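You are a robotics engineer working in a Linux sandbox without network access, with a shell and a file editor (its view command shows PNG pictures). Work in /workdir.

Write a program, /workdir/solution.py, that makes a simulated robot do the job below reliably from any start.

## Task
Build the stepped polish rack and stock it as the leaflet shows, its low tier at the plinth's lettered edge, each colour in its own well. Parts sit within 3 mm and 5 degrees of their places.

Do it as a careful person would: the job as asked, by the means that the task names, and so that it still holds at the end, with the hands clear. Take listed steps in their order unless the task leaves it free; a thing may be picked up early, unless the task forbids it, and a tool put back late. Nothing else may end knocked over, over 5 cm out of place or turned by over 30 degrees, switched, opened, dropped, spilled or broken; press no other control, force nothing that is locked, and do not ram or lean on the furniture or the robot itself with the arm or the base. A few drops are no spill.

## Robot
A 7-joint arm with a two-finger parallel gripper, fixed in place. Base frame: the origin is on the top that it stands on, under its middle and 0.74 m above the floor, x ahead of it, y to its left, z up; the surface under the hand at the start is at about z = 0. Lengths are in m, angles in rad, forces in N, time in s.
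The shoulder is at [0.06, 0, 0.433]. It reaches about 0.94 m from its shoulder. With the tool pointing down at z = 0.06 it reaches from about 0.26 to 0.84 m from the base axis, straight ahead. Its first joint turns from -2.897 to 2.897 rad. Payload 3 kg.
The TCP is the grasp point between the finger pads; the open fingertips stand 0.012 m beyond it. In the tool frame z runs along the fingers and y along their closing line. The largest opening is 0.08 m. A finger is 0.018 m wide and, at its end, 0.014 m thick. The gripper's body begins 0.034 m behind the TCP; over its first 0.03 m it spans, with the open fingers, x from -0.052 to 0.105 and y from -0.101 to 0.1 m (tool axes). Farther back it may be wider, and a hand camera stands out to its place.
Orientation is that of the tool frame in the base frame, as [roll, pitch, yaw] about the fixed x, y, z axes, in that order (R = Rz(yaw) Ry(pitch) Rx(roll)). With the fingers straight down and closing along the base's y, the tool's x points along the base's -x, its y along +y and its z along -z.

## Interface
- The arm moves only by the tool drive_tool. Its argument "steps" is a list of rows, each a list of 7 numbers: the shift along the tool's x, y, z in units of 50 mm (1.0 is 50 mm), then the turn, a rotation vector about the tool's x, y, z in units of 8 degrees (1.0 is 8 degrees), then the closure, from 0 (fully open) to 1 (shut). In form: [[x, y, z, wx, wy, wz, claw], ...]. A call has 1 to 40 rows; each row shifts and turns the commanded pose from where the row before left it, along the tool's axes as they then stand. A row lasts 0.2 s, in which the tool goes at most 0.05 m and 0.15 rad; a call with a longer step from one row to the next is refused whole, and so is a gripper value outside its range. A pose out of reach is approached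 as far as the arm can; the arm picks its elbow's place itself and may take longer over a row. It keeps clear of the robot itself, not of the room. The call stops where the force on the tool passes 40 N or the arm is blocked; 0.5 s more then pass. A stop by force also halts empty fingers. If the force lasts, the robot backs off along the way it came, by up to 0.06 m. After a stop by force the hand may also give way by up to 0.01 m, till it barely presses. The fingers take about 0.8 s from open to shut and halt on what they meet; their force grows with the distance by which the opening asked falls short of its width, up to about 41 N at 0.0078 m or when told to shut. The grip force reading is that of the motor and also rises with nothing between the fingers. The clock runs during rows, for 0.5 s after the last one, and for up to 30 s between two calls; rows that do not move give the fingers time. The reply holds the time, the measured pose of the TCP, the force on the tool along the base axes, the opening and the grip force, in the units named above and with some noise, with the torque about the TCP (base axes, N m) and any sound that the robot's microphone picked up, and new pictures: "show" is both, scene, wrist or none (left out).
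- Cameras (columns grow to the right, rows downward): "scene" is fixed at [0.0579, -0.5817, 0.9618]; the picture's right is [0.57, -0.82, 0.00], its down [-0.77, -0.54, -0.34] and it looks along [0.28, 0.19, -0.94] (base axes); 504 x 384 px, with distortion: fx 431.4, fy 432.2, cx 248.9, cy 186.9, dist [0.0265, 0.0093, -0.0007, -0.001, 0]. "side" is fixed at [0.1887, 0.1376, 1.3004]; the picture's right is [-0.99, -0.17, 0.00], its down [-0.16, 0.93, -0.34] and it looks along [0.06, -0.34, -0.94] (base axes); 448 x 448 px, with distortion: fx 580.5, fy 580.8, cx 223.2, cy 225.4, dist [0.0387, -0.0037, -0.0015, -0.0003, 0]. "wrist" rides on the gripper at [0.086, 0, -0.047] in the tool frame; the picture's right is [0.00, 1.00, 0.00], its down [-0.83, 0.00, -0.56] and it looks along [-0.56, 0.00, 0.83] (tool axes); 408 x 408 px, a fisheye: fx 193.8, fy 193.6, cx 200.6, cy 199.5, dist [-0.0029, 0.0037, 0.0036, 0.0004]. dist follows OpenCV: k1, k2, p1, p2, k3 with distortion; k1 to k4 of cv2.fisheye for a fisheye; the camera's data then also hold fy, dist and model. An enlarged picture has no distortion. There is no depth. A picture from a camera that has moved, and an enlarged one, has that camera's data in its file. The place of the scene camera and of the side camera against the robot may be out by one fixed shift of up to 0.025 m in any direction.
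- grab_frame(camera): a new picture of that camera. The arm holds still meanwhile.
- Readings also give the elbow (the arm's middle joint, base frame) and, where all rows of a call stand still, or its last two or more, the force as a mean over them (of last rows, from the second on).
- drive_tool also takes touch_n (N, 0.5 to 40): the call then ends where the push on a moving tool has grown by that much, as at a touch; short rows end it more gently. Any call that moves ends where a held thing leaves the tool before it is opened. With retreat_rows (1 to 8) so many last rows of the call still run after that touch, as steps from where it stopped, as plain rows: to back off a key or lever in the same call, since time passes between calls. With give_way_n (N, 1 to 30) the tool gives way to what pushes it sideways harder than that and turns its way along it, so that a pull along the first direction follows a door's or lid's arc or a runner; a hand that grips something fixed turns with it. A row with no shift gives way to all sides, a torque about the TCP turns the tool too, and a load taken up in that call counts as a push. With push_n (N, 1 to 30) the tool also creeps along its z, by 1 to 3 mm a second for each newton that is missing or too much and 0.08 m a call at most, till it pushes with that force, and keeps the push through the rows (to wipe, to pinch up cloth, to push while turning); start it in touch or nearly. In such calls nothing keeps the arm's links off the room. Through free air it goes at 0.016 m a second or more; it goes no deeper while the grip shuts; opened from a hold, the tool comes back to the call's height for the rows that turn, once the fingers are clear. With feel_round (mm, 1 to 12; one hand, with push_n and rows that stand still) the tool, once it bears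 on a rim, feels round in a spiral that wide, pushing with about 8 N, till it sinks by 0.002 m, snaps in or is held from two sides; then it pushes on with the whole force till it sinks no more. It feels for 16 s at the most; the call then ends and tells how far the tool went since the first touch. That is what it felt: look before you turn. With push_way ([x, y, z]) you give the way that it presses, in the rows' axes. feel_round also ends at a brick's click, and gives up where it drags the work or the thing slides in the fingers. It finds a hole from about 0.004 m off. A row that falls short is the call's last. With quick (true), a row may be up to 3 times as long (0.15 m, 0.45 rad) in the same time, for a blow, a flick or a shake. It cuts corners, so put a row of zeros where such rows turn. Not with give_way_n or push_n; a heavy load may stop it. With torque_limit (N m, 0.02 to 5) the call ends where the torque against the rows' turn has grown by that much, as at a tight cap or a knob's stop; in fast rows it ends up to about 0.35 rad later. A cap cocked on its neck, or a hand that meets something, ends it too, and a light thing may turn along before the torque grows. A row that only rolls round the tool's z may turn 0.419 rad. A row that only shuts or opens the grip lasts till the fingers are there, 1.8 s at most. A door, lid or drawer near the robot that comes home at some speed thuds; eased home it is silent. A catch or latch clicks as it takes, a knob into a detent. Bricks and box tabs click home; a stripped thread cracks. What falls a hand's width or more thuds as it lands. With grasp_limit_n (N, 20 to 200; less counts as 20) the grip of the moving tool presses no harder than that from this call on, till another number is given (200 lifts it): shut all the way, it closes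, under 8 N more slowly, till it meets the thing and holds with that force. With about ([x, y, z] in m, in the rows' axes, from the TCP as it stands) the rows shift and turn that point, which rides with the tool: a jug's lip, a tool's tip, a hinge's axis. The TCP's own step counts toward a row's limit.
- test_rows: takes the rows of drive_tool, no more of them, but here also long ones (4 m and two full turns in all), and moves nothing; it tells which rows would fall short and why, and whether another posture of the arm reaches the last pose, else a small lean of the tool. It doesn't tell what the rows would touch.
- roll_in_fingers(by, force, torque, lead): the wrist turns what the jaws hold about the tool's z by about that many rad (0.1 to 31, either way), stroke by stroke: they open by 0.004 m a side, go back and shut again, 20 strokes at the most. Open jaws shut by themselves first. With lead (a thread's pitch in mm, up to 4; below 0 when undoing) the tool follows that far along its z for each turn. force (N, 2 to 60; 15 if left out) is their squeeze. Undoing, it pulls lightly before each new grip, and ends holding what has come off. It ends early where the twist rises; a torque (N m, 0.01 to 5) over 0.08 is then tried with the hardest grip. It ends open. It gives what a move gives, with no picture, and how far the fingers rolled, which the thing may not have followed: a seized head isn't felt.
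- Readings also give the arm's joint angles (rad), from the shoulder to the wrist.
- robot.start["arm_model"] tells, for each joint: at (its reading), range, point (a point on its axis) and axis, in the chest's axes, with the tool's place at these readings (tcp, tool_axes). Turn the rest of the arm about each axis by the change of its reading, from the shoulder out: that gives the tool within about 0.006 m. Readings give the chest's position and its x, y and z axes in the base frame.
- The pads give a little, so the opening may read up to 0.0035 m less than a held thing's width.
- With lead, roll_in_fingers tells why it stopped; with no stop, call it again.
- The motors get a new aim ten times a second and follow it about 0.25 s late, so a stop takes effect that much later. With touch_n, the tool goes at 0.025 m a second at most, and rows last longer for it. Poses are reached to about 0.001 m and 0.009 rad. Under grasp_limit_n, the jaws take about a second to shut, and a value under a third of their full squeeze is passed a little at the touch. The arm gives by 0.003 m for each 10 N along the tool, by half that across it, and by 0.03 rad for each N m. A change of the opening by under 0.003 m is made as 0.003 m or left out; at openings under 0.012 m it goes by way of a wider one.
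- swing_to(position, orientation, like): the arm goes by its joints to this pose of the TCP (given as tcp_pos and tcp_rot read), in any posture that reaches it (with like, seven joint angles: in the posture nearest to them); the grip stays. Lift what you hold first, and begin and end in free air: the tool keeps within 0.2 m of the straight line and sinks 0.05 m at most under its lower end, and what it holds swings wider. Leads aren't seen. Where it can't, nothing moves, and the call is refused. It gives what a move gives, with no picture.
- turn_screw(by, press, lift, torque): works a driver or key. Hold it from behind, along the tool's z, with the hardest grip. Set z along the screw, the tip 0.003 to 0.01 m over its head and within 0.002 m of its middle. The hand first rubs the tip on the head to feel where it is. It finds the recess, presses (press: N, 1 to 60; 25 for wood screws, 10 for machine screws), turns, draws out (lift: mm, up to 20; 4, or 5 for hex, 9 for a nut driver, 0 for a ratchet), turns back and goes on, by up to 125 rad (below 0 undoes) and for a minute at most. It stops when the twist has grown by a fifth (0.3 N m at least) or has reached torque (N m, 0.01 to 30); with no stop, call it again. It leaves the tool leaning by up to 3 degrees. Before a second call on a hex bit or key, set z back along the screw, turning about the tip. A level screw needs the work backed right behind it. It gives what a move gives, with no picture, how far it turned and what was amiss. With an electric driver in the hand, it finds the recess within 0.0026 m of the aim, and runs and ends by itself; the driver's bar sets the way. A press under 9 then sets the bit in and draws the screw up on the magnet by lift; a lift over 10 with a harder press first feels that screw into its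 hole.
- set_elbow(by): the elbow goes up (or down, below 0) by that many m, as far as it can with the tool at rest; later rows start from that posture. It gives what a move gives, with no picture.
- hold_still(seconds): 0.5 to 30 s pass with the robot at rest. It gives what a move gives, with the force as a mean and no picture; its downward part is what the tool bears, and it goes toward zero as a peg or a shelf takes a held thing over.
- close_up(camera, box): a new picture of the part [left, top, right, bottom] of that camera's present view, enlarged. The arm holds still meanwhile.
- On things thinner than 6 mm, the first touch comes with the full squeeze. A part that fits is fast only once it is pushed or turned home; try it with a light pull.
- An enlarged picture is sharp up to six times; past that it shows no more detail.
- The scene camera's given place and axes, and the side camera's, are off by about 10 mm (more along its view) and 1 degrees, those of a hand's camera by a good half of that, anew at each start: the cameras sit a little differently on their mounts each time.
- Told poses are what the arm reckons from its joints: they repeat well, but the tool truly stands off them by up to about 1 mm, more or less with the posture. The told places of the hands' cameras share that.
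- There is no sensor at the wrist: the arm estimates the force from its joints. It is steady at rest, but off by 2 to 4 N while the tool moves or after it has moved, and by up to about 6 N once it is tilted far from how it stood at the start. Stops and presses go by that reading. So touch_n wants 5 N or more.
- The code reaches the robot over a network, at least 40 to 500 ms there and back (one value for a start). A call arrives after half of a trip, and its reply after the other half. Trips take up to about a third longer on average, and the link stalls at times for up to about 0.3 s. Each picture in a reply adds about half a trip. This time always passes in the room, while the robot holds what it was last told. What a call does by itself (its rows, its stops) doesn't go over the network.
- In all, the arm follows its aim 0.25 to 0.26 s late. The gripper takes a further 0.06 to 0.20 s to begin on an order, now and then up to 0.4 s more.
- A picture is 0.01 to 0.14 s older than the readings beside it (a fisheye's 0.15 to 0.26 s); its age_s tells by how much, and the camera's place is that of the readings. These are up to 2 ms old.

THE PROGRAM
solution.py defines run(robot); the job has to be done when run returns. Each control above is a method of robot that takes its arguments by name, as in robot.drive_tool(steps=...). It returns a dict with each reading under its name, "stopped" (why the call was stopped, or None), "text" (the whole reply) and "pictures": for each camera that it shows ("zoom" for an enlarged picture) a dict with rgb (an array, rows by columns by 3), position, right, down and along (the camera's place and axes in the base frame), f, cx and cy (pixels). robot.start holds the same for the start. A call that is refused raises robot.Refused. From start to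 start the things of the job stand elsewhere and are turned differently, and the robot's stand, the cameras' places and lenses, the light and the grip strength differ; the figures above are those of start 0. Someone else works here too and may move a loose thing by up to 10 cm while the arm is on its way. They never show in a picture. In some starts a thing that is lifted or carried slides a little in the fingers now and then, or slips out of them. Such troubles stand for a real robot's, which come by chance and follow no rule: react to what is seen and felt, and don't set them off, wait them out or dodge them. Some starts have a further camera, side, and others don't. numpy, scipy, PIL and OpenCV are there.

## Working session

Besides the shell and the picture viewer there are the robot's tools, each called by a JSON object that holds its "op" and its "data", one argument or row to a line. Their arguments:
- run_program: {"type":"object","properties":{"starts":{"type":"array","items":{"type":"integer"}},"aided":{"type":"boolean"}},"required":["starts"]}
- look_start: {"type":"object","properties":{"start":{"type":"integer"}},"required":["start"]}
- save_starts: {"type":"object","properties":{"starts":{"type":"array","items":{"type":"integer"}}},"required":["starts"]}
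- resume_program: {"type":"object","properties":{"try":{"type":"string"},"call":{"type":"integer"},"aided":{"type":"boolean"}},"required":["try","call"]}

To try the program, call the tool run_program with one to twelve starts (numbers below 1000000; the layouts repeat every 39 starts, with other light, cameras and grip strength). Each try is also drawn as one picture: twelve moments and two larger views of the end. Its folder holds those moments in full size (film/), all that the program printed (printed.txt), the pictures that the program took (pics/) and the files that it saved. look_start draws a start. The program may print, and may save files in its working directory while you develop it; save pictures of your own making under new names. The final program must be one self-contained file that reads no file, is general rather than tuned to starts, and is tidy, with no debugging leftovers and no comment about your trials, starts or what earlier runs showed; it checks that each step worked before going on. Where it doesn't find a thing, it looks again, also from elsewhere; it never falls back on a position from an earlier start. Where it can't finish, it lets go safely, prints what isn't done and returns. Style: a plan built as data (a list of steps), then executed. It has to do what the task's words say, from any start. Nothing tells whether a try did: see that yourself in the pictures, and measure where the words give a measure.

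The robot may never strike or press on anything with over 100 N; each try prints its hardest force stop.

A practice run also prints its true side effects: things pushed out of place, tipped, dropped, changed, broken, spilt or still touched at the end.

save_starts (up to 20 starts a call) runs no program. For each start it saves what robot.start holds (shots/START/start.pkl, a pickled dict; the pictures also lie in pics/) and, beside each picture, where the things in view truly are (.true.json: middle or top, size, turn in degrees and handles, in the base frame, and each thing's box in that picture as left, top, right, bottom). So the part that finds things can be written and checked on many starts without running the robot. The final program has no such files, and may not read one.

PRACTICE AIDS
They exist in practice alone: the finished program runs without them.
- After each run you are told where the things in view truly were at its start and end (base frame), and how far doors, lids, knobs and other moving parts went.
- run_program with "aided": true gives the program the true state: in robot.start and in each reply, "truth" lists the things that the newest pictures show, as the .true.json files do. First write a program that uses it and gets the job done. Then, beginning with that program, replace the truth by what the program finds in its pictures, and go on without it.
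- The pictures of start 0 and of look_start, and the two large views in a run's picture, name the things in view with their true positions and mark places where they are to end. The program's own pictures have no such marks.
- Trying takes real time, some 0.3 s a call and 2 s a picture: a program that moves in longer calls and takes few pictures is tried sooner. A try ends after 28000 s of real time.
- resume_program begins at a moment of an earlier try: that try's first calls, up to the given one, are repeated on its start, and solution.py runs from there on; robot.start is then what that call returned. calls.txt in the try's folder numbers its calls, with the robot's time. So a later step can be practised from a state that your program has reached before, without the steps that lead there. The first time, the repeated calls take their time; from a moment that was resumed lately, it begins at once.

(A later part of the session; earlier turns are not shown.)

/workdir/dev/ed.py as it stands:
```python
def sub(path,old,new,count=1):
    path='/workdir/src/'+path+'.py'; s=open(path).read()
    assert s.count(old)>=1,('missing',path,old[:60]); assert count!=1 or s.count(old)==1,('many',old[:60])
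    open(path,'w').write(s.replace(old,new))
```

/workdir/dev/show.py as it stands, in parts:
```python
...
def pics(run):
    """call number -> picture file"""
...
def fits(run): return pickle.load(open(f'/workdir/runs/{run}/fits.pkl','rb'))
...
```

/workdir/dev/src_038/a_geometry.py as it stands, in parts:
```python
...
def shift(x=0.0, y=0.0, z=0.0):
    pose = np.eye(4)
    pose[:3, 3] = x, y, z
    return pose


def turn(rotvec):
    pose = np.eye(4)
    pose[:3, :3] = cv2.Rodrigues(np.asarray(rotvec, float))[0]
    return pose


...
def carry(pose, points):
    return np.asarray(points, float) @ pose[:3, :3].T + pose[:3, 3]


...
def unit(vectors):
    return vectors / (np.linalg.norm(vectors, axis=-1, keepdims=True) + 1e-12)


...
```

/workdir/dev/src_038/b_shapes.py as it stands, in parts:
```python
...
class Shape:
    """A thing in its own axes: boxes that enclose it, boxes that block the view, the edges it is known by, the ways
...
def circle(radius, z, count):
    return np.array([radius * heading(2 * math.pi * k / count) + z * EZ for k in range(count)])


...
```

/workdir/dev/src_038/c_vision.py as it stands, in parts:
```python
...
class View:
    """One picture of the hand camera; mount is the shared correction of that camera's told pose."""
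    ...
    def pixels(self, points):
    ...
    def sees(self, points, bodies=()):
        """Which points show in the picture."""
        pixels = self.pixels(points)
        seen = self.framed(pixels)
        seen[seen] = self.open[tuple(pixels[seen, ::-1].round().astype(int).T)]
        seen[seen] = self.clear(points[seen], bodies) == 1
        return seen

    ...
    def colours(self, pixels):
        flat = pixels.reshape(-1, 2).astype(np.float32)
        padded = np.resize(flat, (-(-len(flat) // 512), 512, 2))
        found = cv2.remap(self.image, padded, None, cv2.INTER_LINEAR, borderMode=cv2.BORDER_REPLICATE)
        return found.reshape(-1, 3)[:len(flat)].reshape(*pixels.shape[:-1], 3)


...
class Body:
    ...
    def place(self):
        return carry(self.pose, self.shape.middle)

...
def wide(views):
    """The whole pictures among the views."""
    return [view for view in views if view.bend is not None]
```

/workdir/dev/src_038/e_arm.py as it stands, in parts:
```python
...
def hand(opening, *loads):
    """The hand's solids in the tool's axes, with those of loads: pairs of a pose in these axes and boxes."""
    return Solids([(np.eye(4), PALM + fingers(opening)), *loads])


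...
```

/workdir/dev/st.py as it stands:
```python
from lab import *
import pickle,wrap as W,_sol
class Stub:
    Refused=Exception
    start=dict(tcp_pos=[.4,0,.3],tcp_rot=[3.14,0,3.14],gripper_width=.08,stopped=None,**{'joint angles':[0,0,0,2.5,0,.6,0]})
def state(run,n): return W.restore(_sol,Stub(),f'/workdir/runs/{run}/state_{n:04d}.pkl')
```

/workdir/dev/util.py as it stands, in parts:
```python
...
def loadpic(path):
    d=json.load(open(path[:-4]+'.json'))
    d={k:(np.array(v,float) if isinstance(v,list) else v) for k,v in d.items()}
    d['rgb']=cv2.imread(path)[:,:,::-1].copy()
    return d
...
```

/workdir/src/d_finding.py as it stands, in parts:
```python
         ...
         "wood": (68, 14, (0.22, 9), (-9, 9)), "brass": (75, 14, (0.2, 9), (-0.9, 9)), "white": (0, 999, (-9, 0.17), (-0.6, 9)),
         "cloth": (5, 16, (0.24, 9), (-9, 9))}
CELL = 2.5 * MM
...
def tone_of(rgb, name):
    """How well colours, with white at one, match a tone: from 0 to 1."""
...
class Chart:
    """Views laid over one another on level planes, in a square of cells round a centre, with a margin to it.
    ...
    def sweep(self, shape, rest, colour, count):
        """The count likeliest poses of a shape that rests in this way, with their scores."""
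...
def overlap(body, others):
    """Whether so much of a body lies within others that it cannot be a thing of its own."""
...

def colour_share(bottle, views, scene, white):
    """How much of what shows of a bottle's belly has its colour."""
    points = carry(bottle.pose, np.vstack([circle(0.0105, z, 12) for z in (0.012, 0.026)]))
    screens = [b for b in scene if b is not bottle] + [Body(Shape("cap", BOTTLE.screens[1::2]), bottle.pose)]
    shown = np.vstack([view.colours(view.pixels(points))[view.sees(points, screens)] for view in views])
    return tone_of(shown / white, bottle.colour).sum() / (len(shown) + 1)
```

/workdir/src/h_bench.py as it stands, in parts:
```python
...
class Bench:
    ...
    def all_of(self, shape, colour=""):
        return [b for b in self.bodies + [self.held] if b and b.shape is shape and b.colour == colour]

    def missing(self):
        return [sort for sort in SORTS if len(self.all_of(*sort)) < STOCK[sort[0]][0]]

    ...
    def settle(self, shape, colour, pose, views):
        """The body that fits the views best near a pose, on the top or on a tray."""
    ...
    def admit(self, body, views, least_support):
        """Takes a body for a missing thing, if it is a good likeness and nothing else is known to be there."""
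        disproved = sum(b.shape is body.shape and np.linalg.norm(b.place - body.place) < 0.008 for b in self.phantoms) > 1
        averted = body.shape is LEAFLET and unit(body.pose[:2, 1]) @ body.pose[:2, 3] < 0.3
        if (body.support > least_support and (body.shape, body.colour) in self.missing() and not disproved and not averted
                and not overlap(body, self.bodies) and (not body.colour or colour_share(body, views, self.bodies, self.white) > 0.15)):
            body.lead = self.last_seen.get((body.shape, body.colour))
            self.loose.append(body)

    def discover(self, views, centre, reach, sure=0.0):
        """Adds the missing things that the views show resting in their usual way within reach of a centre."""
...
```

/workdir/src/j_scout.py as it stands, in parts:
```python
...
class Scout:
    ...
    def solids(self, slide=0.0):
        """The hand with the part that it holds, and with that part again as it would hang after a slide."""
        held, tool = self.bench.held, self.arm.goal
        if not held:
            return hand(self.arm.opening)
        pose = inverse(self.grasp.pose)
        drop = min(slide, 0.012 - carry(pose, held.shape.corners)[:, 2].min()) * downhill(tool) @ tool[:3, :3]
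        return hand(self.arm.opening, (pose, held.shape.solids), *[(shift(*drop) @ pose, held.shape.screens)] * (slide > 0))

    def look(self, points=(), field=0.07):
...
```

```bash
cd /workdir/dev && cat > t94.py <<'E'
from show import *
import st
def survey_views(run,M,end):
    P=pics(run); calls={int(l.split()[0]):l.split()[3] for l in open(f'/workdir/runs/{run}/calls.txt')}
    ns=[n for n in sorted(P) if n<end]
    last=max(n for n in ns if calls[n]=='close_up' and calls[n-1]=='grab_frame' and calls.get(n+1)!='close_up' and n<end-20)
    return [View(loadpic(P[n]),.08,M) for n in ns if n<=last]
for run in sys.argv[1:]:
    ns=sorted(int(f[-8:-4]) for f in glob.glob(f'/workdir/runs/{run}/state_*.pkl'))
    J=st.state(run,ns[1]); B=J.bench; V=survey_views(run,J.arm.mount,ns[1])
    B.loose=[b for b in B.loose if b.colour!='black']+[b for b in B.vacated if b.shape is SIDE]; B.built={'plinth':B.built['plinth']}
    ch=Chart(wide(V),B.built['plinth'].place,.62,B.white)
    out=[]
    for r,rest in enumerate(BOTTLE.rests):
        for pose,score in ch.sweep(BOTTLE,rest,'black',3):
            b=B.settle(BOTTLE,'black',pose,V)
            out.append((score+b.support,'%s(%d,%d) sc%.2f su%.2f ev%d c%.2f%s'%('UL'[r],*b.place[:2]*1000,score,b.support,b.evidence,colour_share(b,V,B.bodies,B.white),'*' if overlap(b,B.bodies) else '')))
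    print(run[4:],len(V),' | '.join(t for _,t in sorted(out)[::-1][:int(os.environ.get('N',3))]),flush=True)
E
N=6 OMP_NUM_THREADS=1 python3 t94.py 042_start180; R=$(ls ../runs | grep -E "^(035|036|037|038|042)"); OMP_NUM_THREADS=1 python3 t94.py $(echo "$R" | head -12) > o1.txt 2>&1 & OMP_NUM_THREADS=1 python3 t94.py $(echo "$R" | tail -13) > o2.txt 2>&1; wait; cat o1.txt o2.txt
```

```text
start180 7 L(376,262) sc0.78 su0.61 ev192 c0.63 | L(384,284) sc0.77 su0.54 ev194 c0.51 | U(294,-153) sc0.69 su0.61 ev494 c0.37 | L(220,227) sc0.74 su0.48 ev289 c0.58 | U(424,236) sc0.54 su0.46 ev269 c0.80 | U(-99,-268) sc0.55 su0.25 ev138 c0.13
start112 7 U(393,-404) sc0.66 su0.59 ev676 c0.40 | L(108,215) sc0.66 su0.51 ev119 c0.63 | L(105,225) sc0.62 su0.40 ev138 c0.52
start114 7 U(343,-388) sc0.89 su0.69 ev683 c0.66 | L(239,126) sc0.80 su0.47 ev191 c0.73 | L(233,106) sc0.80 su0.39 ev254 c0.78
start115 7 U(340,-398) sc0.92 su0.69 ev675 c0.84 | L(346,-419) sc0.66 su0.31 ev496 c0.70 | L(-118,-552) sc0.65 su0.31 ev249 c0.25
start116 12 U(358,-504) sc0.58 su0.53 ev1102 c0.28 | L(371,-67) sc0.68 su0.43 ev756 c0.57 | L(376,-40) sc0.67 su0.41 ev685 c0.59
start149 10 U(313,-495) sc0.94 su0.61 ev993 c0.82 | L(376,-72) sc0.61 su0.45 ev638 c0.35 | U(24,97) sc0.51 su0.43 ev250 c0.88
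start125 8 U(340,-291) sc0.92 su0.56 ev757 c0.79 | L(372,167) sc0.80 su0.52 ev297 c0.61 | L(376,187) sc0.82 su0.48 ev284 c0.65
start128 8 U(339,-330) sc0.89 su0.59 ev728 c0.79 | L(340,-349) sc0.65 su0.41 ev605 c0.62 | L(-111,-460) sc0.74 su0.19 ev193 c0.69
start140 8 U(322,-314) sc0.87 su0.63 ev775 c0.79 | L(367,136) sc0.72 su0.58 ev345 c0.46 | L(371,185) sc0.79 su0.50 ev321 c0.52
start143 7 U(332,-397) sc0.82 su0.60 ev604 c0.78 | L(389,98) sc0.73 su0.43 ev347 c0.32 | L(389,51) sc0.64 su0.38 ev409 c0.37
start147 7 U(379,76) sc0.96 su0.71 ev492 c0.87 | L(168,-360) sc0.74 su0.42 ev96 c0.81 | L(183,-335) sc0.85 su0.28 ev137 c0.84
start156 7 U(329,-530) sc0.95 su0.60 ev468 c0.86 | L(111,217) sc0.66 su0.36 ev138 c0.60 | L(111,198) sc0.62 su0.38 ev138 c0.60
start157 8 U(322,-314) sc0.90 su0.64 ev675 c0.81 | L(386,185) sc0.74 su0.53 ev288 c0.59 | L(386,206) sc0.79 su0.45 ev257 c0.66
Traceback (most recent call last):
  File "/workdir/dev/t94.py", line 10, in <module>
    J=st.state(run,ns[1]); B=J.bench; V=survey_views(run,J.arm.mount,ns[1])
                                        ~~~~~~~~~~~~^^^^^^^^^^^^^^^^^^^^^^^
  File "/workdir/dev/t94.py", line 6, in survey_views
    last=max(n for n in ns if calls[n]=='close_up' and calls[n-1]=='grab_frame' and calls.get(n+1)!='close_up' and n<end-20)
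ValueError: max() iterable argument is empty
```

```bash
cd /workdir/dev && cat > t95.py <<'E'
from show import *
import st
def survey_views(run,M,end):
    P=pics(run); calls={int(l.split()[0]):l.split()[3] for l in open(f'/workdir/runs/{run}/calls.txt')}
    F=[f for f in fits(run) if f['who'].startswith('calibrate')][-1]
    return [View(loadpic(P[v[0]]),.08,M) for v in F['views']]
def cap(b,V,scene,white):
    points=carry(b.pose,np.vstack([circle(0.005,z,8) for z in (0.044,0.052,0.06)]))
    screens=[x for x in scene if x is not b]+[Body(Shape("belly",BOTTLE.screens[0::2]),b.pose)]
    shown=np.vstack([v.colours(v.pixels(points))[v.sees(points,screens)] for v in V])/white
    r,g,bl=np.log(shown+.03).T; a,bb=(r-g)/2**.5,(r+g-2*bl)/6**.5
    return np.median((r+g+bl)/3),np.median(np.hypot(a,bb)),tone_of(shown,'cap').sum()/(len(shown)+1)
TONES['cap']=(0,999,(-9,.25),(-1.05,9))
if __name__=='__main__':
  for run in sys.argv[1:]:
    ns=sorted(int(f[-8:-4]) for f in glob.glob(f'/workdir/runs/{run}/state_*.pkl'))
    J=st.state(run,ns[1]); B=J.bench; V=survey_views(run,J.arm.mount,ns[1])
    T=np.array([cap(b,V,B.bodies,B.white) for b in B.loose if b.shape is BOTTLE and b.colour!='black'])
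    B.loose=[b for b in B.loose if b.colour!='black']+[b for b in B.vacated if b.shape is SIDE]; B.built={'plinth':B.built['plinth']}
    ch=Chart(wide(V),B.built['plinth'].place,.62,B.white)
    out=[]
    for r,rest in enumerate(BOTTLE.rests):
        for pose,score in ch.sweep(BOTTLE,rest,'black',2):
            b=B.settle(BOTTLE,'black',pose,V)
            out.append((score+b.support,'%s %.2f m%.1f cap %.2f %.2f %.2f'%('UL'[r],score+b.support,b.merit,*cap(b,V,B.bodies,B.white))))
    print(run[9:],'others l%.2f s%.2f min %.2f |'%(T[:,0].min(),T[:,1].max(),T[:,2].min()),' | '.join(t for _,t in sorted(out)[::-1][:3]),flush=True)
E
R=$(ls ../runs | grep -E "^(035|036|037|038|042)"); OMP_NUM_THREADS=1 python3 t95.py $(echo "$R" | head -12) > o1.txt 2>&1 & OMP_NUM_THREADS=1 python3 t95.py $(echo "$R" | tail -13) > o2.txt 2>&1; wait; cat o1.txt o2.txt
```

```text
112 others l-0.48 s0.25 min 0.48 | U 1.25 m7.6 cap -0.29 0.05 0.96 | L 1.17 m2.3 cap -2.14 0.13 0.00 | L 0.85 m-3.1 cap -0.32 0.08 0.93
114 others l-0.56 s0.11 min 0.75 | U 1.59 m10.3 cap -0.29 0.07 0.91 | L 1.27 m2.3 cap -1.38 0.21 0.00 | L 1.19 m1.4 cap -1.41 0.18 0.00
115 others l-0.39 s0.13 min 0.73 | U 1.61 m10.2 cap -0.24 0.04 0.91 | L 0.97 m0.2 cap -0.47 0.06 0.88 | L 0.96 m0.2 cap -0.23 0.07 0.57
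116 others l-0.49 s0.13 min 0.86 | U 1.11 m7.7 cap -0.31 0.05 0.97 | L 1.11 m3.6 cap -1.55 0.17 0.16 | L 0.99 m0.5 cap -0.12 0.02 0.98
149 others l-0.50 s0.12 min 0.76 | U 1.54 m9.6 cap -0.39 0.05 0.94 | L 0.92 m0.2 cap -1.18 0.04 0.46 | L 0.87 m-2.0 cap -0.50 0.05 0.92
125 others l-0.35 s0.09 min 0.73 | U 1.48 m7.0 cap -0.22 0.05 0.95 | L 1.32 m3.8 cap -1.97 0.24 0.00 | L 1.30 m3.0 cap -1.92 0.24 0.00
128 others l-0.40 s0.09 min 0.76 | U 1.49 m7.9 cap -0.30 0.03 0.86 | L 0.93 m-1.6 cap -0.21 0.10 0.91 | U 0.91 m0.2 cap -0.25 0.05 0.96
140 others l-0.35 s0.10 min 0.71 | U 1.50 m9.3 cap -0.20 0.04 0.96 | L 1.29 m3.6 cap -1.86 0.25 0.00 | L 1.18 m2.1 cap -1.83 0.26 0.00
143 others l-0.50 s0.11 min 0.64 | U 1.43 m7.4 cap -0.27 0.04 0.88 | L 1.16 m2.4 cap -1.64 0.30 0.00 | L 0.98 m-0.9 cap -0.30 0.08 0.82
147 others l-0.52 s0.54 min 0.39 | U 1.67 m9.1 cap -0.36 0.06 0.84 | L 1.16 m1.2 cap -1.89 0.07 0.00 | L 1.12 m-0.3 cap -0.32 0.11 0.92
156 others l-0.45 s0.11 min 0.70 | U 1.55 m6.4 cap -0.40 0.03 0.93 | L 1.03 m0.7 cap -2.44 0.09 0.00 | L 0.93 m-0.9 cap -0.59 0.05 0.91
157 others l-0.44 s0.12 min 0.63 | U 1.54 m8.8 cap -0.25 0.05 0.90 | L 1.24 m2.3 cap -1.79 0.28 0.01 | L 1.22 m3.1 cap -1.51 0.21 0.09
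159 others l-0.47 s0.13 min 0.73 | U 1.65 m9.4 cap -0.31 0.05 0.92 | L 1.08 m2.1 cap -1.33 0.21 0.06 | L 0.89 m-0.9 cap -0.67 0.04 0.96
160 others l-0.41 s0.11 min 0.75 | U 1.27 m3.1 cap -0.26 0.04 0.95 | L 0.89 m-0.3 cap -0.36 0.05 0.99 | L 0.83 m-2.0 cap -0.48 0.03 0.95
161 others l-0.41 s0.11 min 0.82 | U 1.38 m9.3 cap -0.29 0.05 0.97 | L 1.14 m3.7 cap -1.67 0.22 0.09 | L 1.13 m3.2 cap -1.55 0.22 0.09
162 others l-0.42 s0.35 min 0.43 | U 1.45 m6.2 cap -0.22 0.04 0.97 | L 1.24 m3.6 cap -1.91 0.29 0.00 | L 1.11 m2.2 cap -1.92 0.27 0.00
165 others l-0.39 s0.21 min 0.58 | U 1.61 m8.6 cap -0.28 0.04 0.91 | L 1.01 m-0.5 cap -0.28 0.07 0.75 | L 0.91 m-0.8 cap -0.26 0.03 0.91
166 others l-0.49 s0.13 min 0.62 | U 1.58 m8.2 cap -0.38 0.05 0.93 | L 1.11 m0.2 cap -0.21 0.10 0.87 | U 0.92 m-0.2 cap -0.28 0.04 0.93
168 others l-0.61 s0.15 min 0.72 | U 1.36 m10.0 cap -0.44 0.09 0.89 | L 1.23 m2.7 cap -1.42 0.24 0.00 | L 1.22 m2.6 cap -1.31 0.22 0.14
170 others l-0.39 s0.14 min 0.53 | U 1.49 m8.6 cap -0.24 0.06 0.83 | L 1.31 m3.7 cap -1.91 0.18 0.08 | L 1.30 m3.6 cap -2.08 0.23 0.00
172 others l-0.61 s0.12 min 0.76 | U 1.57 m9.0 cap -0.37 0.03 0.89 | L 1.02 m2.0 cap -0.61 0.03 0.92 | U 0.99 m1.6 cap -0.07 0.01 0.86
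173 others l-0.38 s0.11 min 0.68 | U 1.53 m8.7 cap -0.20 0.06 0.89 | L 1.26 m2.8 cap -1.95 0.19 0.00 | L 1.18 m2.0 cap -1.49 0.25 0.05
177 others l-0.52 s0.17 min 0.59 | U 1.43 m6.4 cap -0.43 0.06 0.88 | L 1.06 m0.4 cap -1.70 0.06 0.14 | L 1.05 m-1.4 cap -0.26 0.05 0.91
180 others l-0.49 s0.14 min 0.61 | L 1.40 m4.4 cap -2.04 0.23 0.00 | L 1.31 m3.4 cap -1.81 0.25 0.00 | U 1.30 m6.8 cap -0.29 0.08 0.93
183 others l-0.41 s0.09 min 0.74 | L 1.36 m4.5 cap -1.97 0.21 0.00 | U 1.35 m5.8 cap -0.29 0.04 0.93 | L 1.26 m2.8 cap -1.63 0.26 0.05
```

```bash
cd /workdir/dev && cat > p1.py <<'E'
from ed import sub
sub('d_finding','''"cloth": (5, 16, (0.24, 9), (-9, 9))}''','''"cloth": (5, 16, (0.24, 9), (-9, 9)), "light": (0, 999, (-9, 9), (-1, 9))}''')
sub('d_finding','''def colour_share(bottle, views, scene, white):
    """How much of what shows of a bottle's belly has its colour."""
    points = carry(bottle.pose, np.vstack([circle(0.0105, z, 12) for z in (0.012, 0.026)]))
    screens = [b for b in scene if b is not bottle] + [Body(Shape("cap", BOTTLE.screens[1::2]), bottle.pose)]
    shown = np.vstack([view.colours(view.pixels(points))[view.sees(points, screens)] for view in views])
    return tone_of(shown / white, bottle.colour).sum() / (len(shown) + 1)''','''def colour_share(bottle, views, scene, white, cap=False):
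    """How much of what shows of a bottle's belly has its colour, or how much of its cap is light."""
    radius, heights, tone = (0.005, (0.046, 0.058), "light") if cap else (0.0105, (0.012, 0.026), bottle.colour)
    points = carry(bottle.pose, np.vstack([circle(radius, z, 12) for z in heights]))
    screens = [b for b in scene if b is not bottle] + [Body(Shape("other end", BOTTLE.screens[not cap::2]), bottle.pose)]
    shown = np.vstack([view.colours(view.pixels(points))[view.sees(points, screens)] for view in views])
    return tone_of(shown / white, tone).sum() / (len(shown) + 1)''')
sub('h_bench','''        averted = body.shape is LEAFLET and unit(body.pose[:2, 1]) @ body.pose[:2, 3] < 0.3
        if (body.support > least_support and (body.shape, body.colour) in self.missing() and not disproved and not averted
''','''        averted = body.shape is LEAFLET and unit(body.pose[:2, 1]) @ body.pose[:2, 3] < 0.3
        shadow = body.colour == "black" and colour_share(body, views, self.bodies, self.white, cap=True) < 0.45
        if (body.support > least_support and (body.shape, body.colour) in self.missing() and not (disproved or averted or shadow)
''')
sub('j_scout','''        """The hand with the part that it holds, and with that part again as it would hang after a slide."""''','''        """The hand with the part that it holds, and with that part again as it might hang after a slide."""''')
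sub('j_scout','''        return hand(self.arm.opening, (pose, held.shape.solids), *[(shift(*drop) @ pose, held.shape.screens)] * (slide > 0))
''','''        droops = () if not slide else (0, -0.25, 0.25) if held.shape is RAIL else (0,)
        return hand(self.arm.opening, (pose, held.shape.solids), *[(shift(*drop) @ turn(EY * droop) @ pose, held.shape.screens) for droop in droops])
''')
E
python3 p1.py && cat > t96.py <<'E'
from t95 import *
for run in sys.argv[1:]:
    ns=sorted(int(f[-8:-4]) for f in glob.glob(f'/workdir/runs/{run}/state_*.pkl'))
    J=st.state(run,ns[1]); B=J.bench; V=survey_views(run,J.arm.mount,ns[1])
    lo=min(colour_share(b,V,B.bodies,B.white,cap=True) for b in B.loose if b.shape is BOTTLE and b.colour!='black')
    B.loose=[b for b in B.loose if b.colour!='black']+[b for b in B.vacated if b.shape is SIDE]+[B.built['plinth']]; pl=B.built.pop('plinth'); B.built={}
    B.discover(V,pl.place,.62); b=B.all_of(BOTTLE,'black')
    print(run[9:],'%.2f'%lo,b and ('U' if b[0].lean<.1 else 'L',round(colour_share(b[0],V,B.bodies,B.white,cap=True),2)),end='; ',flush=True)
E
R=$(ls ../runs | grep -E "^(035|036|037|038|042)"); OMP_NUM_THREADS=1 python3 t96.py $(echo "$R" | head -12) > o1.txt 2>&1 & OMP_NUM_THREADS=1 python3 t96.py $(echo "$R" | tail -13) > o2.txt 2>&1; wait; cat o1.txt o2.txt
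```

```text
112 0.93 ('U', np.float64(0.94)); 114 0.92 ('U', np.float64(0.9)); 115 0.97 ('U', np.float64(0.92)); 116 0.98 ('U', np.float64(0.97)); 149 0.95 ('U', np.float64(0.93)); 125 0.96 ('U', np.float64(0.94)); 128 0.92 ('U', np.float64(0.85)); 140 0.98 ('U', np.float64(0.94)); 143 0.94 ('U', np.float64(0.88)); 147 0.78 ('U', np.float64(0.86)); 156 0.96 ('U', np.float64(0.93)); 157 0.92 ('U', np.float64(0.9)); 159 0.92 ('U', np.float64(0.91)); 160 0.97 []; 161 0.98 ('U', np.float64(0.96)); 162 0.94 ('U', np.float64(0.97)); 165 0.94 ('U', np.float64(0.92)); 166 0.81 ('U', np.float64(0.92)); 168 0.91 ('U', np.float64(0.89)); 170 0.96 ('U', np.float64(0.82)); 172 0.92 ('U', np.float64(0.89)); 173 0.89 ('U', np.float64(0.9)); 177 0.86 ('U', np.float64(0.88)); 180 0.89 ('U', np.float64(0.94)); 183 0.96 ('U', np.float64(0.94)); 
```

```bash
cd /workdir; ls; ls dev | head -150; cat solution.py | head -30; cat dev/build.py; cat dev/brief.sh
```

```text
dev
pics
runs
shots
solution.py
src
start0
view
__pycache__
brief.sh
build.py
cal.pkl
calls.py
clothsol.py
devsol.py
dims.py
dims2.py
dropsol.py
ed.py
lab.py
lg.sh
mont.py
o1.txt
o2.txt
p1.py
probe1.py
res.py
show.py
slid.py
src_022
src_023
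src_024
src_027
src_030
src_030b
src_031
src_034
src_038
st.py
t1.py
t10.py
t11.py
t12.py
t13.py
t14.py
t15.py
t16.py
t17.py
t18.py
t19.py
t2.py
t20.py
t21.py
t22.py
t23.py
t24.py
t25.py
t26.py
t27.py
t27b.py
t28.py
t29.py
t3.py
t30.py
t31.py
t32.py
t33.py
t34.py
t35.py
t36.py
t37.py
t38.py
t39.py
t4.py
t40.py
t41.py
t42.py
t43.py
t44.py
t45.py
t46.py
t47.py
t48.py
t49.py
t5.py
t50.py
t51.py
t52.py
t53.py
t54.py
t55.py
t56.py
t57.py
t58.py
t59.py
t6.py
t60.py
t61.py
t62.py
t63.py
t64.py
t65.py
t66.py
t67.py
t68.py
t69.py
t7.py
t70.py
t71.py
t72.py
t73.py
t74.py
t75.py
t76.py
t77.py
t78.py
t79.py
t8.py
t80.py
t81.py
t82.py
t83.py
t84.py
t85.py
t86.py
t87.py
t88.py
t89.py
t9.py
t90.py
t91.py
t92.py
t93.py
t94.py
t95.py
t96.py
util.py
wrap.py
x0.py
import sys; sys.path.insert(0,'/workdir/dev')
import wrap
def run(robot):
    S=wrap.load(); wrap.make(S)[0](robot)
import glob,sys,types
def source(upto='z'):
    return ''.join(open(f).read() for f in sorted(glob.glob('/workdir/src/*.py')) if f.split('/')[-1][0]<=upto)
def load(upto='z'):
    import os,linecache
    src=source(upto); name='/tmp/_sol_%d.py'%os.getpid(); open(name,'w').write(src)
    S=types.ModuleType('_sol'); sys.modules['_sol']=S; exec(compile(src,name,'exec'),S.__dict__); return S
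if __name__=='__main__':
    import re
    open('/workdir/solution.py','w').write(''.join(l for l in source().splitlines(True) if not re.match(r'\s*say\(',l) and '# DEV' not in l))
#!/bin/bash
# brief.sh NNN : the notable lines of a batch's logs
for d in /workdir/runs/$1_*; do echo "== $(basename $d) $(grep ^real $d/log.txt) refused $(grep -c REFUSED $d/log.txt)"
grep -E "PRINT|STRAIGHTEN|TRUTH|INJECT|examined|Error|stopped|TILT.*: [4-9]$|rack share 0\.[0-4]" $d/log.txt | grep -v "changed by as much" | cut -c1-${2:-150}; done
for r in /workdir/runs/$1_*; do grep "lowered: short" $r/log.txt | awk '{printf "%s ", $3}'; for h in 63 98 133; do grep "TILT of rail at $h" $r/log.txt 2>/dev/null| tail -1 | awk '{printf " tilt %s", $NF}'; done; echo; done; date
```

```bash
cd /workdir; cp -r src dev/src_043; cp dev/devsol.py solution.py; cat dev/t96.py | head -40; wc -l src/*
```

```text
from t95 import *
for run in sys.argv[1:]:
    ns=sorted(int(f[-8:-4]) for f in glob.glob(f'/workdir/runs/{run}/state_*.pkl'))
    J=st.state(run,ns[1]); B=J.bench; V=survey_views(run,J.arm.mount,ns[1])
    lo=min(colour_share(b,V,B.bodies,B.white,cap=True) for b in B.loose if b.shape is BOTTLE and b.colour!='black')
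    B.loose=[b for b in B.loose if b.colour!='black']+[b for b in B.vacated if b.shape is SIDE]+[B.built['plinth']]; pl=B.built.pop('plinth'); B.built={}
    B.discover(V,pl.place,.62); b=B.all_of(BOTTLE,'black')
    print(run[9:],'%.2f'%lo,b and ('U' if b[0].lean<.1 else 'L',round(colour_share(b[0],V,B.bodies,B.white,cap=True),2)),end='; ',flush=True)
   117 src/a_geometry.py
   256 src/b_shapes.py
   288 src/c_vision.py
   150 src/d_finding.py
   215 src/e_arm.py
   116 src/f_control.py
   198 src/g_plan.py
   283 src/h_bench.py
   246 src/i_routes.py
   292 src/j_scout.py
   307 src/k_job.py
  2468 total
```

{"op": "run_program", "data": {
  "starts": [185,191,199,204,210],
  "aided": true
}}

```text
start 185: the program ran to its end; ended at 967 s after 629 calls; force stops 0; side effects: none; picture: runs/043_start185/film.png
truly, at the start (base frame, m): rack plinth middle [0.355, -0.131, 0.01], turned 20.0 degrees; stepped side middle [0.393, 0.155, 0.066], turned -179.0 degrees; stepped side middle [0.443, 0.156, 0.066], turned -179.0 degrees; rack tier middle [0.191, 0.151, 0.016], turned -89.0 degrees; guard rail middle [0.38, -0.38, 0.026], turned -90.0 degrees; gel polish middle [0.107, -0.373, 0.034], turned -155.0 degrees; gel polish middle [0.323, -0.446, 0.042], turned -90.0 degrees; gel polish middle [0.246, -0.318, 0.042], turned -162.0 degrees; rack tier middle [0.265, 0.152, 0.016], turned -89.0 degrees; guard rail middle [0.415, -0.38, 0.026], turned -90.0 degrees; gel polish middle [0.258, -0.471, 0.042], turned -32.0 degrees; gel polish middle [0.11, -0.286, 0.014], turned 70.0 degrees; gel polish middle [0.323, -0.38, 0.042], turned -90.0 degrees; rack tier middle [0.339, 0.154, 0.016], turned -89.0 degrees; guard rail middle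 [0.45, -0.38, 0.026], turned -90.0 degrees; gel polish middle [0.265, -0.38, 0.042], turned -90.0 degrees
truly, at the end (base frame, m): rack plinth middle [0.355, -0.131, 0.01], turned 20.0 degrees; stepped side middle [0.435, -0.101, 0.065], turned 20.0 degrees; stepped side middle [0.275, -0.16, 0.065], turned 20.0 degrees; rack tier middle [0.338, -0.083, 0.118], turned 20.0 degrees; guard rail middle [0.377, -0.192, 0.063], turned -160.0 degrees; gel polish middle [0.326, -0.189, 0.079], turned -88.0 degrees; gel polish middle [0.371, -0.173, 0.079], turned -28.0 degrees; gel polish middle [0.414, -0.157, 0.079], turned -111.0 degrees; rack tier middle [0.355, -0.131, 0.084], turned 20.0 degrees; guard rail middle [0.36, -0.146, 0.098], turned -160.0 degrees; gel polish middle [0.309, -0.143, 0.114], turned 168.0 degrees; gel polish middle [0.354, -0.127, 0.114], turned 40.0 degrees; gel polish middle [0.398, -0.111, 0.114], turned -68.0 degrees; rack tier middle [0.372, -0.177, 0.049], turned 20.0 degrees; guard rail middle [0.343, -0.099, 0.133], turned -160.0 degrees; gel polish middle [0.292, -0.095, 0.149], turned -31.0 degrees
top tier: the part is not where it was
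teal bottle: the part slipped out of the fingers
The rack is built and stocked.

start 191: the program ran to its end; ended at 1055 s after 633 calls; force stops 0; side effects: none; picture: runs/043_start191/film.png
truly, at the start (base frame, m): rack plinth middle [0.333, -0.022, 0.01], turned -92.0 degrees; stepped side middle [0.39, 0.254, 0.066], turned -175.0 degrees; stepped side middle [0.44, 0.259, 0.066], turned -175.0 degrees; rack tier middle [0.189, 0.235, 0.016], turned -85.0 degrees; guard rail middle [0.38, -0.28, 0.026], turned -90.0 degrees; gel polish middle [0.215, -0.309, 0.042], turned 75.0 degrees; gel polish middle [0.323, -0.346, 0.042], turned -90.0 degrees; gel polish middle [0.265, -0.214, 0.042], turned -90.0 degrees; rack tier middle [0.263, 0.242, 0.016], turned -85.0 degrees; guard rail middle [0.415, -0.28, 0.026], turned -90.0 degrees; gel polish middle [0.265, -0.346, 0.042], turned -90.0 degrees; gel polish middle [0.13, -0.28, 0.034], turned -145.0 degrees; gel polish middle [0.343, -0.292, 0.042], turned -72.0 degrees; rack tier middle [0.336, 0.249, 0.016], turned -85.0 degrees; guard rail middle [0.45, -0.28, 0.026], turned -90.0 degrees; gel polish middle [0.265, -0.28, 0.042], turned -90.0 degrees
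truly, at the end (base frame, m): rack plinth middle [0.371, -0.024, 0.01], turned -92.0 degrees; stepped side middle [0.369, -0.109, 0.065], turned -92.0 degrees; stepped side middle [0.374, 0.061, 0.065], turned -92.0 degrees; rack tier middle [0.422, -0.025, 0.118], turned -92.0 degrees; guard rail middle [0.355, -0.025, 0.098], turned 88.0 degrees; gel polish middle [0.327, 0.024, 0.079], turned 164.0 degrees; gel polish middle [0.326, -0.023, 0.079], turned -13.0 degrees; gel polish middle [0.325, -0.071, 0.079], turned -45.0 degrees; rack tier middle [0.371, -0.025, 0.084], turned -92.0 degrees; guard rail middle [0.306, -0.022, 0.063], turned -92.0 degrees; gel polish middle [0.376, 0.022, 0.114], turned -2.0 degrees; gel polish middle [0.374, -0.025, 0.114], turned -68.0 degrees; gel polish middle [0.373, -0.072, 0.114], turned -12.0 degrees; rack tier middle [0.322, -0.023, 0.049], turned -92.0 degrees; guard rail middle [0.406, -0.024, 0.133], turned -92.0 degrees; gel polish middle [0.426, 0.021, 0.149], turned -15.0 degrees
rail of the low tier: the part slipped out of the fingers
rail of the low tier: the part is not where it was
The rack is built and stocked.

start 199: the program ran to its end; ended at 976 s after 601 calls; force stops 0; side effects: none; picture: runs/043_start199/film.png
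truly, at the start (base frame, m): rack plinth middle [0.326, -0.209, 0.01], turned 75.0 degrees; stepped side middle [0.405, 0.06, 0.066], turned -180.0 degrees; stepped side middle [0.455, 0.06, 0.066], turned -180.0 degrees; rack tier middle [0.203, 0.06, 0.016], turned -90.0 degrees; guard rail middle [0.387, -0.491, 0.026], turned -91.0 degrees; gel polish middle [0.135, -0.465, 0.034], turned -38.0 degrees; gel polish middle [0.298, -0.556, 0.042], turned -4.0 degrees; gel polish middle [0.273, -0.423, 0.042], turned -91.0 degrees; rack tier middle [0.277, 0.06, 0.016], turned -90.0 degrees; guard rail middle [0.422, -0.491, 0.026], turned -91.0 degrees; gel polish middle [0.253, -0.561, 0.042], turned -14.0 degrees; gel polish middle [0.215, -0.422, 0.042], turned -91.0 degrees; gel polish middle [0.356, -0.498, 0.042], turned 85.0 degrees; rack tier middle [0.351, 0.06, 0.016], turned -90.0 degrees; guard rail middle [0.457, -0.492, 0.026], turned -91.0 degrees; gel polish middle [0.231, -0.484, 0.042], turned -160.0 degrees
truly, at the end (base frame, m): rack plinth middle [0.325, -0.209, 0.01], turned 75.0 degrees; stepped side middle [0.304, -0.291, 0.065], turned 75.0 degrees; stepped side middle [0.347, -0.127, 0.065], turned 75.0 degrees; rack tier middle [0.276, -0.197, 0.118], turned 75.0 degrees; guard rail middle [0.34, -0.213, 0.098], turned -105.0 degrees; gel polish middle [0.357, -0.265, 0.079], turned 142.0 degrees; gel polish middle [0.369, -0.219, 0.079], turned 116.0 degrees; gel polish middle [0.38, -0.174, 0.079], turned -60.0 degrees; rack tier middle [0.373, -0.221, 0.049], turned 76.0 degrees; guard rail middle [0.388, -0.224, 0.063], turned -104.0 degrees; gel polish middle [0.308, -0.254, 0.114], turned -89.0 degrees; gel polish middle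 [0.321, -0.208, 0.114], turned 1.0 degrees; gel polish middle [0.332, -0.162, 0.114], turned -20.0 degrees; rack tier middle [0.324, -0.209, 0.084], turned 75.0 degrees; guard rail middle [0.291, -0.201, 0.133], turned 75.0 degrees; gel polish middle [0.261, -0.241, 0.149], turned -159.0 degrees
purple bottle: the part slipped out of the fingers
The rack is built and stocked.

start 204: the program ran to its end; ended at 1233 s after 562 calls; force stops 0; side effects: none; picture: runs/043_start204/film.png
truly, at the start (base frame, m): rack plinth middle [0.339, -0.2, 0.01], turned -164.0 degrees; stepped side middle [0.402, 0.06, 0.066], turned -180.0 degrees; stepped side middle [0.452, 0.06, 0.066], turned -180.0 degrees; rack tier middle [0.2, 0.058, 0.016], turned -90.0 degrees; guard rail middle [0.382, -0.464, 0.026], turned -90.0 degrees; gel polish middle [0.062, -0.427, 0.034], turned 80.0 degrees; gel polish middle [0.321, -0.514, 0.042], turned -2.0 degrees; gel polish middle [0.242, -0.408, 0.042], turned 152.0 degrees; rack tier middle [0.272, 0.041, 0.016], turned 91.0 degrees; guard rail middle [0.417, -0.464, 0.026], turned -90.0 degrees; gel polish middle [0.268, -0.531, 0.042], turned -90.0 degrees; gel polish middle [0.11, -0.429, 0.014], turned -67.0 degrees; gel polish middle [0.325, -0.464, 0.042], turned -90.0 degrees; rack tier middle [0.348, 0.059, 0.016], turned -90.0 degrees; guard rail middle [0.453, -0.464, 0.026], turned -90.0 degrees; gel polish middle [0.255, -0.466, 0.042], turned 53.0 degrees
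truly, at the end (base frame, m): rack plinth middle [0.339, -0.2, 0.01], turned -164.0 degrees; stepped side middle [0.421, -0.177, 0.065], turned -165.0 degrees; stepped side middle [0.258, -0.223, 0.065], turned -165.0 degrees; rack tier middle [0.353, -0.248, 0.119], turned -164.0 degrees; guard rail middle [0.323, -0.136, 0.063], turned 16.0 degrees; gel polish middle [0.062, -0.427, 0.034], turned 80.0 degrees; gel polish middle [0.321, -0.514, 0.042], turned -2.0 degrees; gel polish middle [0.242, -0.408, 0.042], turned 152.0 degrees; rack tier middle [0.339, -0.2, 0.084], turned -164.0 degrees; guard rail middle [0.361, -0.32, 0.003], turned -178.0 degrees; gel polish middle [0.268, -0.531, 0.042], turned -90.0 degrees; gel polish middle [0.11, -0.429, 0.014], turned -67.0 degrees; gel polish middle [0.325, -0.464, 0.042], turned -90.0 degrees; rack tier middle [0.327, -0.151, 0.049], turned -164.0 degrees; guard rail middle [0.334, -0.185, 0.098], turned -164.0 degrees; gel polish middle [0.255, -0.466, 0.042], turned 53.0 degrees
left side: the part slipped out of the fingers
rail of the middle tier: the part slipped out of the fingers
rail of the top tier: there is no way to take the part as it seems to lie
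rail of the top tier: there is no way to take the part as it seems to lie
rail of the top tier: the part is not to be seen
rail of the top tier: the part is not to be seen
rail of the top tier: the part has shifted
rail of the top tier: there is no way to take the part as it seems to lie
rail of the top tier: there is no way to take the part as it seems to lie
rail of the top tier: the part has shifted
rail of the top tier: there is no way to take the part as it seems to lie
rail of the top tier: there is no way to take the part as it seems to lie
Not done: rail of the top tier, red bottle, orange bottle, yellow bottle, green bottle, teal bottle, blue bottle, purple bottle, pink bottle, black bottle

start 210: the program ran to its end; ended at 797 s after 531 calls; force stops 0; side effects: none; picture: runs/043_start210/film.png
truly, at the start (base frame, m): rack plinth middle [0.334, -0.28, 0.01], turned 160.0 degrees; stepped side middle [0.405, 0.01, 0.066], turned -180.0 degrees; stepped side middle [0.455, 0.01, 0.066], turned -180.0 degrees; rack tier middle [0.203, 0.01, 0.016], turned -90.0 degrees; guard rail middle [0.38, -0.53, 0.026], turned -90.0 degrees; gel polish middle [0.207, -0.53, 0.042], turned -90.0 degrees; gel polish middle [0.334, -0.613, 0.042], turned -164.0 degrees; gel polish middle [0.265, -0.464, 0.042], turned -90.0 degrees; rack tier middle [0.277, 0.01, 0.016], turned -90.0 degrees; guard rail middle [0.415, -0.53, 0.026], turned -90.0 degrees; gel polish middle [0.248, -0.622, 0.042], turned 16.0 degrees; gel polish middle [0.207, -0.464, 0.042], turned -90.0 degrees; gel polish middle [0.323, -0.53, 0.042], turned -90.0 degrees; rack tier middle [0.351, 0.01, 0.016], turned -90.0 degrees; guard rail middle [0.45, -0.53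, 0.026], turned -90.0 degrees; gel polish middle [0.265, -0.53, 0.042], turned -90.0 degrees
truly, at the end (base frame, m): rack plinth middle [0.334, -0.28, 0.01], turned 160.0 degrees; stepped side middle [0.414, -0.309, 0.065], turned 160.0 degrees; stepped side middle [0.254, -0.25, 0.065], turned 160.0 degrees; rack tier middle [0.317, -0.327, 0.118], turned 160.0 degrees; guard rail middle [0.356, -0.219, 0.063], turned -20.0 degrees; gel polish middle [0.393, -0.253, 0.079], turned -110.0 degrees; gel polish middle [0.349, -0.237, 0.079], turned -156.0 degrees; gel polish middle [0.305, -0.221, 0.079], turned -33.0 degrees; rack tier middle [0.335, -0.28, 0.084], turned 160.0 degrees; guard rail middle [0.341, -0.265, 0.098], turned -20.0 degrees; gel polish middle [0.377, -0.3, 0.114], turned 8.0 degrees; gel polish middle [0.333, -0.283, 0.114], turned -17.0 degrees; gel polish middle [0.289, -0.268, 0.114], turned -34.0 degrees; rack tier middle [0.351, -0.233, 0.049], turned 160.0 degrees; guard rail middle [0.322, -0.311, 0.133], turned -20.0 degrees; gel polish middle [0.36, -0.347, 0.149], turned -50.0 degrees
The rack is built and stocked.
```

```bash
cd /workdir; dev/brief.sh 043 170
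```

```text
== 043_start185 real 1476 s, cpu 279, rss 745 MB, clock 967, calls 628 refused 1
PRINT top tier: the part is not where it was
   #451 drive_tool t=705 F=[1.1, 1.6, -0.2] w=0.0 stopped in row 1: the held thing left the tool; the commanded pose is now the me at [0.0898, -0.2777, 0.0794] []
PRINT teal bottle: the part slipped out of the fingers
   TRUTH gel polish [  36. -264.   14.] yaw 79.0 tilt 90 [-0.001, 0.029] nearest known 1 mm
PRINT The rack is built and stocked.
== 043_start191 real 1688 s, cpu 302, rss 696 MB, clock 1054, calls 632 refused 1
   #182 drive_tool t=349 F=[1.6, 1.7, -0.4] w=0.0 stopped in row 2: the held thing left the tool; the commanded pose is now the me at [0.4158, -0.2631, 0.1102] []
PRINT rail of the low tier: the part slipped out of the fingers
   examined [ 429.4  -264.44   17.91] [-0.1  -0.99  0.05] 0.81 578
   TRUTH guard rail [ 430. -264.   18.] yaw -89.0 tilt 90 [0.008, 0.028] nearest known 1 mm
PRINT rail of the low tier: the part is not where it was
   examined [436.21  54.99 113.16] [ 0.01 -0.    1.  ] 0.74 702
   #270 TILT of rail at 133: 4
PRINT The rack is built and stocked.
== 043_start199 real 1478 s, cpu 228, rss 686 MB, clock 976, calls 598 refused 3
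   #227 TILT of rail at 63: 5
   STRAIGHTEN
PRINT purple bottle: the part slipped out of the fingers
   examined [ 262.51 -231.04  150.93] [-0.38 -0.07  0.92] 0.84 320
   TRUTH gel polish [ 263. -231.  151.] yaw -141.0 tilt 23 [0.112, 0.19] nearest known 0 mm
PRINT The rack is built and stocked.
== 043_start204 real 1936 s, cpu 615, rss 688 MB, clock 1233, calls 562 refused 0
PRINT left side: the part slipped out of the fingers
   examined [415.17 -21.06  76.04] [-0.01 -0.15  0.99] 0.55 618
   TRUTH stepped side [415. -22.  76.] yaw -176.0 tilt 8 [0.008, 0.144] nearest known 1 mm
PRINT rail of the middle tier: the part slipped out of the fingers
   examined [ 361.3  -318.73    3.05] [ 0.   -1.   -0.04] 0.72 418
   TRUTH guard rail [ 361. -320.    3.] yaw -178.0 tilt 90 [0.0, 0.005] nearest known 1 mm
PRINT rail of the top tier: there is no way to take the part as it seems to lie
   examined [ 360.83 -318.9     3.19] [-0.    1.   -0.05] 0.70 745
   TRUTH guard rail [ 361. -320.    3.] yaw -178.0 tilt 90 [0.0, 0.005] nearest known 1 mm
PRINT rail of the top tier: there is no way to take the part as it seems to lie
   examined [ 361.04 -318.81    2.79] [-0.01 -1.   -0.04] 0.75 418
   examined [ 276.58 -362.76  135.15] [-0.77 -0.63 -0.11] 0.11 543
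   examined [ 361.04 -319.22    2.89] [ 0.   -1.   -0.07] 0.72 756
   examined [ 528.84 -446.96  109.91] [-0.55  0.25 -0.8 ] 0.27 620
   TRUTH guard rail [ 361. -320.    3.] yaw -178.0 tilt 90 [0.0, 0.005] nearest known 168 mm
PRINT rail of the top tier: the part is not to be seen
   examined [ 360.84 -319.07    2.89] [ 0.   -1.   -0.05] 0.70 751
   examined [ 369.84 -324.24   46.39] [-0.08  0.21 -0.97] 0.27 638
   examined [ 360.63 -318.91    3.21] [ 0.   -1.   -0.01] 0.74 812
   examined [ 362.05 -327.72   38.14] [-0.12 -0.15 -0.98] 0.24 652
   TRUTH guard rail [ 361. -320.    3.] yaw -178.0 tilt 90 [0.0, 0.005] nearest known 168 mm
PRINT rail of the top tier: the part is not to be seen
   examined [ 361.71 -317.94    6.89] [-0.07  0.99 -0.11] 0.46 760
   TRUTH guard rail [ 361. -320.    3.] yaw -178.0 tilt 90 [0.0, 0.005] nearest known 4 mm
PRINT rail of the top tier: the part has shifted
PRINT rail of the top tier: there is no way to take the part as it seems to lie
   examined [ 361.3 -318.8    2.9] [ 0.    1.   -0.03] 0.73 418
   TRUTH guard rail [ 361. -320.    3.] yaw -178.0 tilt 90 [0.0, 0.005] nearest known 1 mm
PRINT rail of the top tier: there is no way to take the part as it seems to lie
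   examined [ 361.38 -318.97    7.29] [-0.03  0.96 -0.27] 0.52 740
   TRUTH guard rail [ 361. -320.    3.] yaw -178.0 tilt 90 [0.0, 0.005] nearest known 4 mm
PRINT rail of the top tier: the part has shifted
PRINT rail of the top tier: there is no way to take the part as it seems to lie
   examined [ 360.76 -318.84    2.66] [ 0.01  1.   -0.04] 0.70 418
   TRUTH guard rail [ 361. -320.    3.] yaw -178.0 tilt 90 [0.0, 0.005] nearest known 1 mm
PRINT rail of the top tier: there is no way to take the part as it seems to lie
PRINT Not done: rail of the top tier, red bottle, orange bottle, yellow bottle, green bottle, teal bottle, blue bottle, purple bottle, pink bottle, black bottle
== 043_start210 real 1240 s, cpu 176, rss 687 MB, clock 797, calls 531 refused 0
PRINT The rack is built and stocked.
0.7 0.8 0.2 0.4 12.7 -0.8 0.1 0.5 0.0 -0.5 -0.8 0.0 0.1 0.5 -0.8 -0.9 -0.0 -0.5 1.9 0.3  tilt 0 tilt 0 tilt 0
0.9 1.6 0.2 0.9 0.6 -4.6 2.8 -0.3 -1.2 0.8 1.1 0.8 0.1 0.1 0.5 0.1 0.6 0.8  tilt 0 tilt 0 tilt 0
1.8 1.5 1.4 1.2 -0.0 1.2 0.3 1.1 -1.0 0.4 0.4 1.0 0.7 1.0 0.2 1.4 1.2 1.1  tilt 0 tilt 0 tilt 0
0.8 1.0 0.4 0.6 0.1 0.0 -0.7  tilt 0 tilt 0 tilt 1
1.0 0.4 0.6 0.4 -0.2 -0.0 -0.4 -1.3 -1.1 0.1 1.0 0.3 0.2 0.4 0.3 0.0 0.5 0.4  tilt 0 tilt 0 tilt 0
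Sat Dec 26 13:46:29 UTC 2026
```

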